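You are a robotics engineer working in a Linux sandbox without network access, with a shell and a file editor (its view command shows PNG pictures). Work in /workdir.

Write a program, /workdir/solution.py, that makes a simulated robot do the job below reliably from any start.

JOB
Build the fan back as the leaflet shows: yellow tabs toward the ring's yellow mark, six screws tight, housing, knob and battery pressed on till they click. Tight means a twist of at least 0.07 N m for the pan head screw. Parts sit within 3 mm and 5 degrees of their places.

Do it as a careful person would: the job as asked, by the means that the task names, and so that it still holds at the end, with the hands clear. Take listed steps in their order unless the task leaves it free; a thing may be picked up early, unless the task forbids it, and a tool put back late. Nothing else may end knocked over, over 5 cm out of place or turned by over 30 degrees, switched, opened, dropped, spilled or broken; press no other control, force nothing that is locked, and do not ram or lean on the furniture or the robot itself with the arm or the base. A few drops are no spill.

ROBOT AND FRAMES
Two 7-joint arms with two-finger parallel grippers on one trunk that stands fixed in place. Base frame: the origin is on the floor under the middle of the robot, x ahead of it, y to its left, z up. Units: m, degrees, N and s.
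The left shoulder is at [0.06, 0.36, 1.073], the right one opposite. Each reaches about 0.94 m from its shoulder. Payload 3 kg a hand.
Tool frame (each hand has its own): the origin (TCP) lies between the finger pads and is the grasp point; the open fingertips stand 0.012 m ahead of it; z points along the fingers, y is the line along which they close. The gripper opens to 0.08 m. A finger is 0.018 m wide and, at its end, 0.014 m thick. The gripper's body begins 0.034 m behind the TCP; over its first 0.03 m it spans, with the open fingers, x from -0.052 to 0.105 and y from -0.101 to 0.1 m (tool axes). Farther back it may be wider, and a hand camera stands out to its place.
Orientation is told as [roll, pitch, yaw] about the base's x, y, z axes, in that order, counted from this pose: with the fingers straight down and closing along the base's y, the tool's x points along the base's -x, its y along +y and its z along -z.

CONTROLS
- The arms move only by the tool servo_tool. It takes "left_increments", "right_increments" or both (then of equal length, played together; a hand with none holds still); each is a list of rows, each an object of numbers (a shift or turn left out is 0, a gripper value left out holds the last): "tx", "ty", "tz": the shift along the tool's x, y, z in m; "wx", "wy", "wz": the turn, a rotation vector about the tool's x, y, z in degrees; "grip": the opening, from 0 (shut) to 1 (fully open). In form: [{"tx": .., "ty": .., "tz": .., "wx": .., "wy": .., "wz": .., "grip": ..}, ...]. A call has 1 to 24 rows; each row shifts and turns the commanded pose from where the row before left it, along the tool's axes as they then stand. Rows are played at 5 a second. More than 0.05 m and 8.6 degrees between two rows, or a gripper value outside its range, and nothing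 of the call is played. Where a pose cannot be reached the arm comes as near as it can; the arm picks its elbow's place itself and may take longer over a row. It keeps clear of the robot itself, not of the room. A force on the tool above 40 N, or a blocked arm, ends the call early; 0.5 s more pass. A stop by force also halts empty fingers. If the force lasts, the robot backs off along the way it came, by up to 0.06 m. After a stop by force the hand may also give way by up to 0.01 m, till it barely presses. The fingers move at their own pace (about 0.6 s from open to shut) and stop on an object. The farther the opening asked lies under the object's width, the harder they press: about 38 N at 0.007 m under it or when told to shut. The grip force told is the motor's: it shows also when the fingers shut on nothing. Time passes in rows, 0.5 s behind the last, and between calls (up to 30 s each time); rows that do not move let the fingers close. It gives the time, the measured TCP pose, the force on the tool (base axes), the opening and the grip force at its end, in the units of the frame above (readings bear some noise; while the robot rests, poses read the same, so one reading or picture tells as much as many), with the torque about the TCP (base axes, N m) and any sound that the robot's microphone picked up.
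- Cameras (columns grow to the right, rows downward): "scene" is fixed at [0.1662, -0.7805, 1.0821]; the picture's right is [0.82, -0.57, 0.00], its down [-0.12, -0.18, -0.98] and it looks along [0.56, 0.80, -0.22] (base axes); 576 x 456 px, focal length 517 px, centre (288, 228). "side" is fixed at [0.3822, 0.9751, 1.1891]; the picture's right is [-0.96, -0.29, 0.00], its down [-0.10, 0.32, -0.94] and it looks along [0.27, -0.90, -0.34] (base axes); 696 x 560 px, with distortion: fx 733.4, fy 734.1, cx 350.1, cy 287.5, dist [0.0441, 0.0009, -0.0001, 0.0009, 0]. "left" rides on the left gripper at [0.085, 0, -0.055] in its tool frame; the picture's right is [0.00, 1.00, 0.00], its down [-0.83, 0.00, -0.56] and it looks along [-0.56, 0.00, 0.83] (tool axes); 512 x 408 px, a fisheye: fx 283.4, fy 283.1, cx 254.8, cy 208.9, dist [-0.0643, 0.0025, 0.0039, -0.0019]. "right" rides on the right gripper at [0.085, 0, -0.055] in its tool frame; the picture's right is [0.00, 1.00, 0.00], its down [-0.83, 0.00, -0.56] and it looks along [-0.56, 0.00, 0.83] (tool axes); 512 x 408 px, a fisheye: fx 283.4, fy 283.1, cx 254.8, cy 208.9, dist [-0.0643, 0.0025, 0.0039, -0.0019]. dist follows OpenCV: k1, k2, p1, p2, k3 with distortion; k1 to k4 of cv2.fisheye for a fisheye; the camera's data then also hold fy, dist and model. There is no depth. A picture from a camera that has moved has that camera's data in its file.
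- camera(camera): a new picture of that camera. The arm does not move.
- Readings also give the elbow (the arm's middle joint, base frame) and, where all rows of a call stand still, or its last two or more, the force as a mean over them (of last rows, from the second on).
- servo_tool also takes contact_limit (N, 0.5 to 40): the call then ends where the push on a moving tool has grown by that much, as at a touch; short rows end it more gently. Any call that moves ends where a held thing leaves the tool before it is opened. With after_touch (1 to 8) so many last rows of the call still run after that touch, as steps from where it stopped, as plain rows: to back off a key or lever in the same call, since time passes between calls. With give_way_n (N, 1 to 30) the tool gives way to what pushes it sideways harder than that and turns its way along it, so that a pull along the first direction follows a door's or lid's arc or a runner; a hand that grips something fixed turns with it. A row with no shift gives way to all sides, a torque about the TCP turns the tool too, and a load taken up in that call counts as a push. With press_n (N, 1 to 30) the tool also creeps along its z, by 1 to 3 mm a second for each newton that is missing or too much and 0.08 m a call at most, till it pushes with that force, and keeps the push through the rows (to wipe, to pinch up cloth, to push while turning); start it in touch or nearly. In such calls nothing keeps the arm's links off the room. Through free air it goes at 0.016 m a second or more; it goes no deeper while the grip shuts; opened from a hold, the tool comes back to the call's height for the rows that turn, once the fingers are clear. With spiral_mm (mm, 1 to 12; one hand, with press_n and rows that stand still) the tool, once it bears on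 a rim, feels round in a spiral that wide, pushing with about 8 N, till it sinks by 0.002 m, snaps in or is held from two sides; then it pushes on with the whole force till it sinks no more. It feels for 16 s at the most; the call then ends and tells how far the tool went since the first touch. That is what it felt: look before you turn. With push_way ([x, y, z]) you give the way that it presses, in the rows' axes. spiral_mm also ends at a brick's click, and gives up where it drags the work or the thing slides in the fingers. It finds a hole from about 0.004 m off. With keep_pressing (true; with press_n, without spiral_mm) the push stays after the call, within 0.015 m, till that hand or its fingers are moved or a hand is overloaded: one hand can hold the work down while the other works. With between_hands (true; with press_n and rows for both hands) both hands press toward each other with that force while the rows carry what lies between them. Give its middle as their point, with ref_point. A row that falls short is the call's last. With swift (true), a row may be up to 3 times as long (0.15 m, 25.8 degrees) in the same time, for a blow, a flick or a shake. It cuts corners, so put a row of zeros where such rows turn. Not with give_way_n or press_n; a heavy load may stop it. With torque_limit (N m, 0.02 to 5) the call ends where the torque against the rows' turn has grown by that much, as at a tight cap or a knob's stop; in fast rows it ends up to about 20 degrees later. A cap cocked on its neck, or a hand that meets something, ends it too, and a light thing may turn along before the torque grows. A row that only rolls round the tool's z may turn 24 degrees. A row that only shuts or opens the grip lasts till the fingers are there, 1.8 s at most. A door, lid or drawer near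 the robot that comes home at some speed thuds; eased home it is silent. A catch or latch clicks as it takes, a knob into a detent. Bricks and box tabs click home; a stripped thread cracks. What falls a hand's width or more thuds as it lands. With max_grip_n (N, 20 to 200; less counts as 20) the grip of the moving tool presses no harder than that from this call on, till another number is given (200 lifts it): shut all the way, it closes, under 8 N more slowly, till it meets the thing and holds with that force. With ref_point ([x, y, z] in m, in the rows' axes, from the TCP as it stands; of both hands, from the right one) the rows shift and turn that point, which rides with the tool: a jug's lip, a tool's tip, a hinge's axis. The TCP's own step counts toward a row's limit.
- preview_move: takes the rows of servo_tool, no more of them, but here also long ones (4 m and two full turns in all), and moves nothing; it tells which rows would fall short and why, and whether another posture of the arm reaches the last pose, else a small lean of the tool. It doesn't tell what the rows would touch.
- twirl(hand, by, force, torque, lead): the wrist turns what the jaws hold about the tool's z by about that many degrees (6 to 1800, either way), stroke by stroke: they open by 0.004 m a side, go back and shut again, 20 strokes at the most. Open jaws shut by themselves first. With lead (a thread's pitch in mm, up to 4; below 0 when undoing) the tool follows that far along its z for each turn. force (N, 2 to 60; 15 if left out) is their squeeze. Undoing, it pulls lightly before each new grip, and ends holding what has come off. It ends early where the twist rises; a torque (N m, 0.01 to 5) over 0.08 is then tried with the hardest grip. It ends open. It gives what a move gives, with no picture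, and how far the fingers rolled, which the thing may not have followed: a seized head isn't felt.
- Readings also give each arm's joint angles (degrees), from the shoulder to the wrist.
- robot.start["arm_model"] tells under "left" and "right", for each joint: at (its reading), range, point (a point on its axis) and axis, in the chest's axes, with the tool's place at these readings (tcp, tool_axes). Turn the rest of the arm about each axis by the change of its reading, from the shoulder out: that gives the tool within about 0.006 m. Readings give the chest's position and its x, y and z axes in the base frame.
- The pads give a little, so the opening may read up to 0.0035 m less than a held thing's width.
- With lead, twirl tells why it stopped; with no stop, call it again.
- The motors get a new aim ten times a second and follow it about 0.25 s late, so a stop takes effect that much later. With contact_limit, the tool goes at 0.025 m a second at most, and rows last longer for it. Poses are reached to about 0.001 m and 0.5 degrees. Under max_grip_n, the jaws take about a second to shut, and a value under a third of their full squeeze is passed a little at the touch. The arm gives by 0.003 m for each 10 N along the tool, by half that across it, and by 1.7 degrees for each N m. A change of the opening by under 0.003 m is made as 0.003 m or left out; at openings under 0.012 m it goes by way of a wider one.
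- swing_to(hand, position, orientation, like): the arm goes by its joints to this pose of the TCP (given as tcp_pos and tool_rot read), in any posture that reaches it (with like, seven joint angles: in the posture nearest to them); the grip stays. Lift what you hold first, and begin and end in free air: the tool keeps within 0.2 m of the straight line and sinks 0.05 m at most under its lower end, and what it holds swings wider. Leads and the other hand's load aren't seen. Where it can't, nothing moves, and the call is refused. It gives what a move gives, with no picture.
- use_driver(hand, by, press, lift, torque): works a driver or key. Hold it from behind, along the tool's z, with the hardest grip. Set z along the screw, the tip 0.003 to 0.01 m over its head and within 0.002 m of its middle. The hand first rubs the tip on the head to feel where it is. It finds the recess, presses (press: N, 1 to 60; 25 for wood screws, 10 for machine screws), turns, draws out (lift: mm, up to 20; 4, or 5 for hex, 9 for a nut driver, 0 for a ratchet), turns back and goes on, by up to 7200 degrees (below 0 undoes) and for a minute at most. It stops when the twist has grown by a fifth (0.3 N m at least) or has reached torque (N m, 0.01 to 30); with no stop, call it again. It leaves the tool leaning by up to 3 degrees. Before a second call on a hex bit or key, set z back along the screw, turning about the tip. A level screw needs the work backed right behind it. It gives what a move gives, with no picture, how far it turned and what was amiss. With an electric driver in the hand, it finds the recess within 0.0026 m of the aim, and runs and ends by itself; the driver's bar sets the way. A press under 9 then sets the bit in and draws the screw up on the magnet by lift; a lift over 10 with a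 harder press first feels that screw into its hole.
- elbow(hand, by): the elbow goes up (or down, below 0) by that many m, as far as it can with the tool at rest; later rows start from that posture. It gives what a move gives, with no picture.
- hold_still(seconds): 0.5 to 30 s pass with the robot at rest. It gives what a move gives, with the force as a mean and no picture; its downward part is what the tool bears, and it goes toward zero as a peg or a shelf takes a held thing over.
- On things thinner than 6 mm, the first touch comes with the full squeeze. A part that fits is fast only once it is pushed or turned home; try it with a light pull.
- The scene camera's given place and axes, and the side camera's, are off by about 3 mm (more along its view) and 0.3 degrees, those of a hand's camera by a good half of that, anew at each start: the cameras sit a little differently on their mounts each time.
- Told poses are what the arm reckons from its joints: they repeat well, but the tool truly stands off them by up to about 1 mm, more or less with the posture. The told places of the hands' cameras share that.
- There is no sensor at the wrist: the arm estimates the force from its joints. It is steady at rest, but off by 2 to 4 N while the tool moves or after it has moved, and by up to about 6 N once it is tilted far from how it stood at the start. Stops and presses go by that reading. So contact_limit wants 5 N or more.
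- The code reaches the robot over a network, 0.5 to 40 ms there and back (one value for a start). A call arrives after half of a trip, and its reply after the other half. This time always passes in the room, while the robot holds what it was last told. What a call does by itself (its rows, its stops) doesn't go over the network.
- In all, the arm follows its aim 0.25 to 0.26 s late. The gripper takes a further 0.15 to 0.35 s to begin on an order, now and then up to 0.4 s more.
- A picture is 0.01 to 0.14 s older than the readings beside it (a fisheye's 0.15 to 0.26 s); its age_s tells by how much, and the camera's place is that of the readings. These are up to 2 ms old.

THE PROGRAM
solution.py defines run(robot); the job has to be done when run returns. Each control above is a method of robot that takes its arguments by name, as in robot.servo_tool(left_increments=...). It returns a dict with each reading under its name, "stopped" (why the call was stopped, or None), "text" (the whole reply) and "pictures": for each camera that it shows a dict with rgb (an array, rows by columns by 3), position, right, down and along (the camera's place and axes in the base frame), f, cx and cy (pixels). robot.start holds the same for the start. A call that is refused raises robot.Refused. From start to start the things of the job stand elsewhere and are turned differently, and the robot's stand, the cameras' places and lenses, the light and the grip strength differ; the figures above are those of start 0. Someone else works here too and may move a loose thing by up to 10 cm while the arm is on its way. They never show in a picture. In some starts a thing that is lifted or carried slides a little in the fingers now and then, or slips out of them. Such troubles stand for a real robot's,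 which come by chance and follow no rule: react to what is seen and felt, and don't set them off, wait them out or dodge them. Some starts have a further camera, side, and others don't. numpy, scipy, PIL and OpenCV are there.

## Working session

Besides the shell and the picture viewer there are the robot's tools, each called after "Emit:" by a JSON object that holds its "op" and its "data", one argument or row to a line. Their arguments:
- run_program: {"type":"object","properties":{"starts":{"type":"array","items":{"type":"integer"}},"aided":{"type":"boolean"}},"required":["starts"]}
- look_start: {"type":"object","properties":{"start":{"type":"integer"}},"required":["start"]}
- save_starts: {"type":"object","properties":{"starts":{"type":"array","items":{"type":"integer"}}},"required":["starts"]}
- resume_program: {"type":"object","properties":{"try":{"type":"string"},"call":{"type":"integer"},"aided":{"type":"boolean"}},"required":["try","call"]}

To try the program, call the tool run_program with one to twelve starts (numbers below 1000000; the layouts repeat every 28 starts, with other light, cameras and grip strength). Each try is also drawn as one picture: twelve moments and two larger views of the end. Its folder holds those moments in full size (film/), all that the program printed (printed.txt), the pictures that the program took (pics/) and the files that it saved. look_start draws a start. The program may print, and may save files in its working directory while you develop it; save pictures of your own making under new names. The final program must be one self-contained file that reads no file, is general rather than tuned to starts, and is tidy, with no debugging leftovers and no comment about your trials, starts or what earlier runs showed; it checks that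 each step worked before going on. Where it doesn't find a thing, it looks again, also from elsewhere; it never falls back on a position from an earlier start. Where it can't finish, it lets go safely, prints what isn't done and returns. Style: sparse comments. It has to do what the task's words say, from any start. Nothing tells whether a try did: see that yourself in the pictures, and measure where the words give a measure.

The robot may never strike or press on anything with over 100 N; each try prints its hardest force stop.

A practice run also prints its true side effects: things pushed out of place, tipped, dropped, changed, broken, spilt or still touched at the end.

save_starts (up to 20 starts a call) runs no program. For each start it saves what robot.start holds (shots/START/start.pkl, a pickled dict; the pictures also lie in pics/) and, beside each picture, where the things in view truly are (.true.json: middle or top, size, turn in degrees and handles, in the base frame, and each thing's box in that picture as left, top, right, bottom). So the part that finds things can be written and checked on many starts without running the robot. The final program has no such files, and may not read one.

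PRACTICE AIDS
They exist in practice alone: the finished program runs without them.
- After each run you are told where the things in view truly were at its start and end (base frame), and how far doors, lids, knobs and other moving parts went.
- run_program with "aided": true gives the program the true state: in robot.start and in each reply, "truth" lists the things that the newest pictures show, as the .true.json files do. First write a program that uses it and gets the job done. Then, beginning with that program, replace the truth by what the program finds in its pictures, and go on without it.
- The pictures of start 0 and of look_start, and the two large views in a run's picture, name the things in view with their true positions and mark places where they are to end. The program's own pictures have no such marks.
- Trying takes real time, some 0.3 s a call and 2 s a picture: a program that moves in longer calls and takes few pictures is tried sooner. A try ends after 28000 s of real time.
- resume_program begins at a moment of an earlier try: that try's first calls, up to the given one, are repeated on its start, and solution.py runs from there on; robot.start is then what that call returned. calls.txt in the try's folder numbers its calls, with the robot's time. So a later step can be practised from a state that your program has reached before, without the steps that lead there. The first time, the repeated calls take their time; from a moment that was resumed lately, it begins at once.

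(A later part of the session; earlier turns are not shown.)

```bash
cd /workdir && ls && wc -l prog/*
```

```text
build.py
dry.py
e1.py
ed.py
ev.py
exp
keep
lg
lgs
lib.py
m1.py
meas.py
mont.py
pics
prog
runs
shots
solution.py
src
start0
sv.py
t1.py
t10.py
t11.py
t12.py
t13.py
t14.py
t15.py
t16.py
t17.py
t18.py
t19.py
t2.py
t20.py
t21.py
t22.py
t23.py
t24.py
t25.py
t26.py
t27.py
t28.py
t3.py
t30.py
t31.py
t32.py
t33.py
t34.py
t35.py
t4.py
t5.py
t6.py
t7.py
t8.py
t9.py
tr.py
v
w.py
   281 prog/a_geom.py
    61 prog/b_view.py
   321 prog/b_wsight.py
   197 prog/c_arm.py
   224 prog/d_plan.py
   330 prog/e_work.py
   550 prog/f_job.py
    87 prog/z_dev.py
  2051 total
```

```bash
cd /workdir && cat prog/f_job.py
```

```text
# What each part is mounted on, and its pose in that.
SEATS = {
    'guard': ('ring', pose((0, 0, 0.023))), 'handle': ('guard', pose((-0.08, 0, 0.07))),
    'housing': ('guard', pose((0.014, 0, 0.0585))), 'knob': ('housing', pose((-0.036, 0, 0.024))),
    'battery': ('housing', pose((0.021, 0, 0.024))),
}
# The mouths of the screw holes in the guard's frame.
RING_HOLES = [(x, y, 0.0065) for x, y in product((0.0919, -0.0919), repeat=2)]
HANDLE_HOLES = [(-0.07, y, 0.0723) for y in (-0.045, 0.045)]
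STANDING_DEPTH, TIGHT_DEPTH = 0.008, 0.012
# The turns of the fan at which the ring's lugs clear the jig's clamps.
FAN_YAWS = (0, 180, 135, -135, 45, -45)


class Job(Workplace):
    def __init__(self, robot):
        super().__init__(robot)
        self.tight, self.mounted, self.just_seen, self.in_doubt = set(), set(), None, True

    def build(self):
        if 'guard' not in self.mounted:
            for _ in BLOCK_HOLES:
                self.attempt(self.stand_screw_ahead)
            self.attempt(self.clear_jig)
        self.attempt(self.mount, 'guard')
        self.fasten(RING_HOLES)
        if 'handle' not in self.mounted:
            self.attempt(self.present, HANDLE_HOLES)
        self.attempt(self.mount, 'handle')
        self.fasten(HANDLE_HOLES)
        self.attempt(self.turn_fan, 0)
        for name in ('housing', 'knob', 'battery'):
            self.attempt(self.mount, name)

    def left_to_do(self):
        names = [name for name in SEATS if name not in self.mounted]
        return names + [f'{6 - len(self.tight)} of the screws'] * (len(self.tight) < 6)

    def attempt(self, step, *arguments):
        """Does a step. After a setback it gets the hand free and looks at everything anew before it tries again."""
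        for _ in range(8):
            try:
                if self.in_doubt:
                    self.recover()
                    self.survey()
                    self.in_doubt = False
                note('step', step.__name__, arguments)
                return step(*arguments)
            except Setback as setback:
                print(f'{step.__name__}: {setback}')
                self.in_doubt = True
        raise GiveUp(f'{step.__name__} keeps failing')

    def recover(self):
        """Gets the hand clear and empty."""
        hand, load = self.hand, self.load()
        if load is not None and hand.width < hand.grasp.widths[0]:
            load.put(load.pose)
            load = None
        if load is None:
            hand.grip(hand.width + 0.01)
        with suppress(Setback):
            hand.lift(0.03)
        if load is not None:
            self.put_away(load)

    def withdraw(self):
        """Parks the hands. What cannot be put away is set down on the spot."""
        with suppress(Setback):
            self.recover()
        with suppress(Setback):
            if self.load() is not None:
                self.hand.probe(BENCH + 0.015, 0.005, 9)
                self.let_go(self.load(), self.load().pose)
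        for hand in self.hands.values():
            with suppress(Setback):
                self.park(hand)

    # Taking and leaving things

    def next_move(self, candidates, goals):
        """A thing to move, a plan for it, and whether that plan takes one of the candidates to a goal."""
        ranked = sorted(((thing, self.direct(thing, goals)) for thing in candidates),
                        key=lambda pair: min(pair[1].cost, 9) + apart(pair[0].pose, goals[0]))
        for thing, direct in ranked:
            if direct.cost > 5 and thing.carrier is None and thing.kind != 'driver':
                other, detour = self.shifting(thing, goals)
                if detour.cost + 2.5 < direct.cost:
                    return other, detour, False
            if direct.hand:
                return thing, direct, True
        raise NoGrasp(f'no grasp suits the {candidates[0].kind}')

    def shifting(self, thing, goals, later=()):
        """The thing, or first one that is in its way, and a plan to lay that down elsewhere."""
        room = Thing('room', pose((*thing.place[:2], BENCH)), [lathe([(0, 120), (20, 120)])])
        for other in self.blockers(thing):
            detour = self.detour(other, later=[room, Thing('guard', self.fan_pose(0))])
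            if detour.hand:
                return other, detour
        return thing, self.detour(thing, goals, later)

    def fetch(self, candidates, goals):
        """Takes one of the candidates in a grasp that suits a goal, shifting things on the mat first if need be."""
        for _ in range(12):
            thing, plan, straight = self.next_move(candidates, goals)
            note('plan', thing, plan, straight)
            if self.pick_up(thing, plan):
                if straight:
                    return thing
                self.set_down(thing, plan.goal)
        raise Setback(f'the {candidates[0].kind} never came to lie well')

    def clear_jig(self):
        """Moves away what would be hard to take with the guard on the ring."""
        guard = Thing('guard', self.fan_pose(0))
        for thing in self.loose_parts()[1:] + self.loose_screws():
            for _ in range(8):
                later = self.takings(thing, [*self.all_but(thing), guard])[0].cost
                if later < 2.5 or later <= self.takings(thing, self.all_but(thing))[0].cost + 1.5:
                    break
                other, plan = self.shifting(thing, None, [guard])
                note('plan', other, plan, False)
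                if plan.hand is None:
                    break
                if self.pick_up(other, plan):
                    self.set_down(other, plan.goal)

    def pick_up(self, thing, plan):
        """False if the last look shows that the plan no longer holds."""
        hand, grasp = plan.hand, plan.grasp
        self.use(hand)
        planned, on_floor = thing.pose @ grasp.before, thing in self.loose_screws()
        if thing.kind == 'driver':
            self.update(self['stand'], self.look(apply(thing.pose, (0, 0, 0.22)), planned, 0.06))
            thing.put(levelled(self['stand'].pose @ DRIVER_SEAT, thing.place[2]))
        elif self.just_seen != (thing, self.link.reply['clock']):
            self.confirm(self['guard'] if thing.carrier is self['guard'] else thing, planned)
            self.just_seen = thing, self.link.reply['clock']
        tool = thing.pose @ grasp.before
        if apart(tool, planned) > 0.012 or angle_between(tool, planned) > 20 or np.isinf(
                Relief(self.all_but(thing)).rate(hand, tool[None], grasp.opening)[0]):
            return False
        hand.grip(grasp.opening)
        self.descend(shifted(tool, UP * 0.002 * on_floor))
        if on_floor:
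            hand.probe(tool[2, 3] - 0.0025, 0.001, 5)
            hand.follow(at_height(hand.aim, hand.pose[2, 3] + 0.0002))
        hand.grip(0)
        note('gripped', thing, grasp)
        if not grasp.widths[0] < hand.width < grasp.widths[1]:
            hand.misses.append(tool)
            raise Setback(f'the grasp on the {thing.kind} failed')
        carrier, thing.carrier = thing.carrier, hand
        thing.local, hand.grasp = inverse(grasp.after), grasp
        self.lift_off(thing, 0.075 if thing.kind == 'driver' else 0.02, carrier)
        if thing.kind == 'handle':
            self.sight_swing(thing)
        return True

    def sight_swing(self, handle):
        """The handle's round bar may roll between the pads as they shut."""
        bar = handle.pose[:3, 1]
        frame, score = fit(handle.solids, handle.pose, [self.hand.picture()],
                           [(0, 0, 0, *bar * 28), (*bar * 0.004, 0, 0, 0), (*UP * 0.003, 0, 0, 0)], pivot=(-0.011, 0, 0.039))
        note('swing', handle, frame, score)
        if score > 0.42 and angle_between(frame, handle.pose) > 5:
            handle.put(frame, self.hand)

    def lift_off(self, thing, by, carrier=None):
        hand, height = self.hand, self.hand.aim[2, 3]
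        if hand.probe(height + by, 0.005, 20):
            hand.probe(height, 0.005, 35)
            self.let_go(thing, thing.pose, carrier)
            raise Setback(f'the {thing.kind} is stuck')
        self.check_hold()

    def confirm(self, thing, near):
        carrier = thing.carrier
        if not self.observe(thing, near) or thing.carrier is not carrier:
            if thing.carrier is self['block']:
                self.screws.remove(thing)
            raise Setback(f'the {thing.kind} is not where it should be')

    def check_hold(self):
        if self.hand.width < self.hand.grasp.widths[0]:
            raise Setback(f'the {self.load().kind} slipped out')

    def placing_costs(self, thing, goals):
        return Relief(self.all_but(thing)).rate(self.hand, goals @ inverse(thing.local), release_of(self.hand.grasp))

    def choose(self, thing, goals):
        """The index of the goal that suits the grasp on the thing best."""
        costs = self.placing_costs(thing, goals)
        if np.isinf(costs.min()):
            raise Setback(f'the {thing.kind} cannot be taken to its place')
        return np.argmin(costs + angle_between(goals, thing.pose) / 400)

    def bring(self, thing, goal, gap):
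        size = radius_of(thing.solids) / 2
        self.descend(shifted(goal @ inverse(thing.local), UP * gap), apply(thing.local, [(size, 0, 0), (-size, 0, 0)]))
        self.check_hold()
        note('brought', thing, goal)

    def sink(self, thing, goal, beyond=0.002):
        """Lowers a held thing till it touches; tells how far it stays above the goal."""
        self.hand.probe((goal @ inverse(thing.local))[2, 3] - beyond, {'screw': 0.0012, 'driver': 0.003}.get(thing.kind, 0.002))
        note('sunk', thing, goal)
        return (thing.pose - goal)[2, 3]

    def dabs(self, thing, goal, play, lift, tries):
        """Lowers a held thing at spot after spot round the goal, the likeliest first; yields how far it stays above it."""
        spots = plane_points(goal[:3, 3], (7 * play, 7 * play), play / 3, 0)[..., :2].reshape(-1, 2)
        odds = np.exp(-length(spots - goal[:2, 3]) / play)
        self.bring(thing, goal, lift)
        for _ in range(tries):
            yield self.sink(thing, goal, 0.0045)
            odds *= 1 - 0.97 * np.exp(-(length(spots - thing.place[:2]) / (1.3 * play)) ** 4)
            above = shifted(self.hand.aim, UP * max(lift - (thing.pose - goal)[2, 3], 0.002))
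            self.hand.follow(above, shifted(above, np.append(spots[odds.argmax()] - thing.place[:2], 0)), pace=0.015)
        raise Setback(f'the {thing.kind} does not go into its place')

    def feel_in(self, thing, goal, force, spiral):
        """Pushes a held thing down, feeling round for the way in; tells how far it stays above the goal."""
        self.hand.press(force, spiral_mm=spiral)
        note('felt', thing, goal)
        return (thing.pose - goal)[2, 3]

    def let_go(self, thing, frame, carrier=None):
        self.check_hold()
        self.hand.grip(release_of(self.hand.grasp))
        thing.put(frame, carrier)
        self.hand.lift(0.045 if thing.kind == 'driver' else 0.025, 0.012)

    def set_down(self, thing, goal):
        self.bring(thing, goal, 0.008)
        if all(self.sink(thing, goal, -0.0008 if thing.kind == 'screw' else 0.006) > 0.012 for _ in range(2)):
            raise Setback(f'the {thing.kind} does not reach the mat')
        self.let_go(thing, goal)

    def put_away(self, thing):
        if thing.kind == 'driver':
            return self.return_driver()
        if self['ring'].rides_on(thing):
            return self.lower_fan(min(FAN_YAWS, key=lambda yaw: angle_between(self.fan_pose(yaw), thing.pose)))
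        relief = Relief(self.all_but(thing))
        for places in self.free_places(thing, relief):
            held = places if attitude(thing.kind, thing.local) == thing.kind else np.array(
                [pinch((*place[:2, 3] * 1000, BENCH * 1000 + 9), yaw_of(place), 20) @ thing.local for place in places])
            costs = relief.rate(self.hand, held @ inverse(thing.local), release_of(self.hand.grasp))
            if costs.min() < 4:
                self.bring(thing, held[costs.argmin()], 0.004)
                self.sink(thing, held[costs.argmin()], 0.012)
                return self.let_go(thing, places[costs.argmin()])
        raise Setback(f'there is no room for the {thing.kind}')

    # Screws

    def stand_screw(self):
        """Stands a loose screw in the block, where it can be taken by its head."""
        block = self['block']
        holes = [np.array(hole) / 1000 for hole in BLOCK_HOLES]
        holes = [hole for hole in holes
                 if all(length((screw.local[:3, 3] - hole)[:2]) > 0.01 for screw in self.screws if screw.carrier is block)]
        seats = np.vstack([any_yaw(pose(hole - UP * 0.0035), 20) for hole in holes])
        screw = self.fetch(self.loose_screws(), block.pose @ seats)
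        seat = seats[self.choose(screw, block.pose @ seats)]
        self.update(block, self.look(apply(block.pose, seat[:3, 3]), block.pose @ seat @ inverse(screw.local), 0.13))
        self.insert(screw, block, seat, 0.0035)
        self.confirm(screw, self.hand.aim)

    def stand_screw_ahead(self):
        with suppress(NoGrasp):
            if self.loose_screws():
                self.stand_screw()

    def rake(self, screw):
        """Draws a screw out of a corner that the hand does not fit into, with the tip of the driver."""
        driver, relief = self['driver'], Relief(self.all_but(screw))
        neck = apply(screw.pose, (0, 0, 0.011)) * (1, 1, 0) + UP * (top_of(self.support_of(screw)) + 0.001)
        strokes = neck + any_yaw(np.eye(4))[:, None, :3, 0] * np.linspace(-0.01, 0.035, 10)[:, None]
        room = ndimage.distance_transform_edt(relief.layers[0] < neck[2] + 0.045)[tuple(relief.cells(strokes[:, -1]).T)]
        stroke = strokes[np.argmax(room * (relief.gaps(strokes)[1] > 0))]
        goals = any_yaw(pose(stroke[0]))
        self.fetch([driver], goals)
        goal = goals[self.choose(driver, goals)]
        self.bring(driver, goal, 0.012)
        self.sink(driver, goal, 0.004)
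        self.hand.lift(0.001)
        if self.hand.slide(shifted(self.hand.aim, stroke[-1] - stroke[0]), 0.002, 6):
            self.hand.aim = self.hand.pose
        self.hand.lift(0.03)
        self.return_driver()
        self.survey()

    def insert(self, screw, base, seat, depth):
        goal, rim, slack = base.pose @ seat, depth, 0.001 + depth / 7
        for height in self.dabs(screw, goal, 0.0007, depth + 0.0025, 45):
            rim = max(rim, min(height, depth + 0.002))
            if slack < height < rim - 0.0012:
                self.feel_in(screw, goal, 5, 1.5)
                height = self.sink(screw, goal, 0.0045)
            if height < -0.0033 and base.kind == 'guard':
                raise Setback('the screw went down beside its hole')
            if height < slack:
                return self.let_go(screw, shifted(goal, UP * (depth - STANDING_DEPTH)), base)

    def hole_seats(self, hole):
        return any_yaw(pose(hole - UP * 0.007))

    def seat_screw(self, hole, via):
        """Puts a screw into the hole. If it is far from the block, the hands pass it on in the hole `via`."""
        guard, seats = self['guard'], self.hole_seats(hole)
        if hole in self.seated:
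            return
        self.stand_screw_ahead()
        if via and via not in self.seated:
            self.seat_screw(via, None)
        elif not via and not self.ready_screws():
            self.rake(self.loose_screws()[0])
            self.stand_screw()
        if via and self.direct(self.seated[via], guard.pose @ seats).hand is None:
            return
        screw = self.fetch([self.seated[via]] if via else self.ready_screws(), guard.pose @ seats)
        seat = seats[self.choose(screw, guard.pose @ seats)]
        self.sight_hole(hole, self.look(apply(guard.pose, hole), guard.pose @ seat @ inverse(screw.local), 0.16))
        self.insert(screw, guard, seat, 0.007)

    def ready_screws(self):
        return [screw for screw in self.screws if screw.carrier is self['block']]

    @property
    def seated(self):
        return {hole: screw for hole in RING_HOLES + HANDLE_HOLES for screw in self.screws
                if screw.carrier is self['guard'] and length(screw.local[:2, 3] - hole[:2]) < 0.01}

    def driver_goals(self, guard_pose, hole):
        return any_yaw(pose(apply(guard_pose, hole) + UP * 0.005))

    def within_reach(self, holes, guard_pose):
        """The holes that can be served with the guard in that pose: the cost, and the hole to pass the screw on in."""
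        guard = self['guard']
        actual, guard.local = guard.local, inverse(guard.carrier.pose) @ guard_pose
        relief, guard.local = Relief(self.all_but(self['driver'], *self.screws)), actual
        sources = np.array([self['block'].pose @ pose((0, 0, 0.012))] + [guard_pose @ pose(hole - UP * 0.008) for hole in holes])
        seating = np.array([[plan.cost for plan in self.plan(sources, guard_pose @ self.hole_seats(hole),
                                                             GRASPS['standing screw'], relief)] for hole in holes])
        seating[:, 1:] += seating[:, 0] + 1.5
        driving = [self.plan(self['driver'].pose[None], self.driver_goals(guard_pose, hole), GRASPS['driver'], relief)[0].cost
                   for hole in holes]
        note('reach', yaw_of(guard_pose), seating.min(1), driving)
        return {hole: (costs.min() + cost, [None, *holes][costs.argmin()])
                for hole, costs, cost in zip(holes, seating, driving) if costs.min() < 10 and cost < 6}

    def fasten(self, holes):
        for _ in range(8):
            holes = [hole for hole in holes if hole not in self.tight]
            if not holes:
                return
            near = self.attempt(self.present, holes)
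            for hole in sorted(near, key=lambda hole: near[hole] is None):
                self.attempt(self.seat_screw, hole, near[hole])
            for hole in near:
                self.attempt(self.tighten, hole)
            self.attempt(self.return_driver)
        raise GiveUp('a screw does not stay in its hole')

    def tighten(self, hole):
        driver, guard = self['driver'], self['guard']
        if hole not in self.seated:
            return
        if driver.carrier is not None and self.placing_costs(driver, self.driver_goals(guard.pose, hole)).min() > 4:
            self.return_driver()
        if driver.carrier is None:
            self.fetch([driver], self.driver_goals(guard.pose, hole))
        hand, choice = self.hand, self.choose(driver, self.driver_goals(guard.pose, hole))
        self.bring(driver, self.driver_goals(guard.pose, hole)[choice], 0.016)
        view = hand.picture()
        self.update(driver, view)
        self.sight_hole(hole, view)
        head = self.find_recess(self.seated[hole], self.driver_goals(guard.pose, hole)[choice])
        clicked = any('click' in hand.press(14, 8)['text'] for _ in range(5) if driver.place[2] > head - 0.0088)
        note('driven', driver, self.driver_goals(guard.pose, hole)[choice])
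        home = driver.place[2] < apply(guard.pose, hole)[2] + 0.005 or driver.place[2] < head - 0.006
        self.draw_out()
        if not (clicked and home):
            raise Setback('the screw is not tight')
        self.seated[hole].local = pose(hole - UP * TIGHT_DEPTH)
        self.tight.add(hole)
        self['ring'].put(guard.pose @ inverse(SEATS['guard'][1]), guard)

    def sight_hole(self, hole, view):
        """Corrects the fan's pose from the view, most closely at that hole."""
        guard, handle = self['guard'], self['handle']
        seen = self.update(guard, view)
        solids = guard.solids + [solid.moved(handle.local) for solid in handle.solids if handle.carrier is guard]
        others = [thing for thing in self.all_but(handle) if thing is not guard]
        frame, score = fit(solids, guard.pose, [view], sliding(0.0025), others, hole, 0.03)
        note('update', guard, view, frame, score, others)
        if score > 0.55:
            guard.put(frame, guard.carrier)
        elif not seen:
            raise Setback('a screw hole is not to be seen')

    def find_recess(self, screw, goal):
        """Dabs at a screw's head until the bit sinks into the recess; tells the height of the head."""
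        hand, driver = self.hand, self['driver']
        places = plane_points(goal[:3, 3], (0.012, 0.012), 0.0005, 0)[..., :2].reshape(-1, 2)
        hand.follow(shifted(goal @ inverse(driver.local), UP * 0.012))
        target, dabs = goal[:2, 3] + 0.003 * hand.aim[:2, 1], []
        tip = driver.place
        for _ in range(24):
            hand.follow(shifted(hand.aim, np.append(target - tip[:2], 0)))
            touched = hand.probe((goal @ inverse(driver.local))[2, 3] - 0.0035, 0.0015, 5)
            tip = driver.place
            note('dab', np.round((tip - goal[:3, 3]) * 1000, 1), touched)
            dabs.append((tip[:2], tip[2] if touched else 0))
            head, odds = max(BENCH, *(height for _, height in dabs)), np.exp(-length(places - goal[:2, 3]) / 0.0012)
            if head < goal[2, 3] - 0.002:
                if len(dabs) == 6:
                    self.screws.remove(screw)
                    raise Setback('there is no screw in the hole')
                head = goal[2, 3] + 0.0047
            elif 0.0011 < head - dabs[-1][1] < 0.0036:
                return head
            for place, height in dabs:
                nearest, farthest = [(1.3, 5.6), (0, 1.3), (5, 99)][np.digitize(head - height, (0.0011, 0.0036))]
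                odds[np.abs(length(places - place) * 2000 - nearest - farthest) > farthest - nearest] *= 0.03
            target = places[ndimage.gaussian_filter(odds.reshape(49, 49), 1.5).argmax()]
            hand.lift(max(head, goal[2, 3] + 0.005) + 0.004 - tip[2])
        raise Setback('the bit did not find the recess')

    def draw_out(self):
        """Eases the twist off the bit, or else it would lift the fan."""
        hand, tip, down = self.hand, self['driver'].place, self.hand.aim[2, 3]
        for _ in range(4):
            hand.lift(0.006)
            for _ in range(4):
                hand.follow(swivelled(hand.aim, tip, UP * np.copysign(5, hand.reading('wrist_torque')[2] + 0.2)))
                if abs(hand.reading('wrist_torque')[2]) < 0.3:
                    break
            before = self.beside_tip()
            hand.follow(*(shifted(swivelled(hand.aim, tip, UP * (step % 2 * 2)), UP * 0.0025 * step) for step in range(1, 9)))
            likeness = np.corrcoef(before, self.beside_tip())[0, 1]
            note('likeness', likeness.round(2), hand.reading('contact_force')[2].round())
            if likeness < 0.6:
                return
            hand.probe(down - 0.002)
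        raise GiveUp('the bit sticks in a screw')

    def beside_tip(self):
        """What the camera shows on both sides of the driver's tip; it stays the same if the fan hangs on the bit."""
        view = self.hand.picture()
        points = np.vstack([plane_points((0, side), (0.02, 0.01), 0.001, 0) for side in (-0.018, 0.018)])
        light = view.sample(view.log.mean(2), apply(self['driver'].pose, points))
        return (light - cv2.GaussianBlur(light, (0, 0), 4)).ravel()

    def return_driver(self):
        driver, goal = self['driver'], self['stand'].pose @ DRIVER_SEAT
        if driver.carrier is not None:
            next(height for height in self.dabs(driver, goal, 0.002, 0.068, 24) if height < 0.022)
            self.let_go(driver, goal)

    # The fan and its parts

    def fan_pose(self, yaw):
        return self['jig'].pose @ flat((0, 0, 0.012), yaw) @ SEATS['guard'][1]

    def present(self, holes):
        """Turns the fan in its jig if that brings more of the holes within reach; tells which are."""
        near = self.within_reach(holes, self['guard'].pose)
        if self.tight and sum(cost < 7 for cost, _ in near.values()) < len(holes):
            yaw = max(FAN_YAWS, key=lambda yaw: sum(30 - cost for cost, _ in self.within_reach(holes, self.fan_pose(yaw)).values()))
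            self.turn_fan(yaw)
            near = self.within_reach(holes, self['guard'].pose)
        if not near:
            raise GiveUp('a screw hole is out of reach')
        limit = 7 if len(near) == len(holes) and max(cost for cost, _ in near.values()) < 7 else 4
        easiest = sorted(near, key=lambda hole: near[hole][0])[:2]
        return {hole: via for hole, (cost, via) in near.items() if cost < limit or hole in easiest}

    def turn_fan(self, yaw):
        guard, goal = self['guard'], self.fan_pose(yaw)
        if angle_between(goal, guard.pose) > 20:
            choices = [grasp for grasp in GRASPS['guard'] if 'handle' not in self.mounted or grasp.before[0, 0] > 0.5]
            plan = self.plan(guard.pose[None], goal[None], choices, Relief(self.all_but(guard)))[0]
            note('plan', guard, plan, True)
            if plan.hand is None or not self.pick_up(guard, plan):
                raise Setback('no grasp suits the fan')
            self.lower_fan(yaw)

    def lower_fan(self, yaw):
        guard, goal = self['guard'], self.fan_pose(yaw)
        self.nestle(guard, goal, 0.022)
        self.let_go(guard, goal, self['jig'])
        self.observe(guard, self.hand.aim)

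    def nestle(self, thing, goal, lift):
        for height in self.dabs(thing, goal, 0.0022, lift, 7):
            if height > 0.0018:
                self.feel_in(thing, goal, 6, 3)
                height = self.sink(thing, goal)
            if height < 0.0018:
                return

    def mount(self, name):
        if name in self.mounted:
            return
        part, base, seat = self[name], self[SEATS[name][0]], SEATS[name][1]
        seats = any_yaw(seat) if name == 'knob' else seat[None]
        if name == 'guard':
            self.sight_ring()
        self.fetch([part], base.pose @ seats)
        seat = seats[self.choose(part, base.pose @ seats)]
        if name != 'guard':
            tool = base.pose @ seat @ inverse(part.local)
            self.update(base, self.look(tool[:3, 3], tool, 0.13))
        goal = base.pose @ seat
        if name in ('guard', 'handle'):
            self.nestle(part, goal, 0.012)
        else:
            self.snap_on(part, goal)
        self.let_go(part, goal, self['jig'] if name == 'guard' else base)
        seen = self.observe(part, flat(self.hand.aim[:3, 3], tool_angles(self.hand.aim)[2]) @ pose(axes=FINGERS_DOWN))
        if name != 'guard':
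            part.local = seat
        if not seen and name in ('guard', 'handle'):
            part.put(part.pose)
            raise Setback(f'the {name} did not stay in its place')
        self.mounted.add(name)

    def snap_on(self, part, goal):
        self.bring(part, goal, 0.019 if part.kind == 'housing' else 0.012)
        self.sink(part, goal, 0)
        for force in (28, 30, 30):
            self.feel_in(part, goal, force, 4)
            if 'heard: snap' in self.link.reply['text']:
                return
        raise Setback(f'the {part.kind} did not click')


def run(robot):
    job = Job(robot)
    try:
        job.build()
    except GiveUp as reason:
        print(f'Stopped, since {reason}. Not done: {", ".join(job.left_to_do())}.')
    job.withdraw()
```

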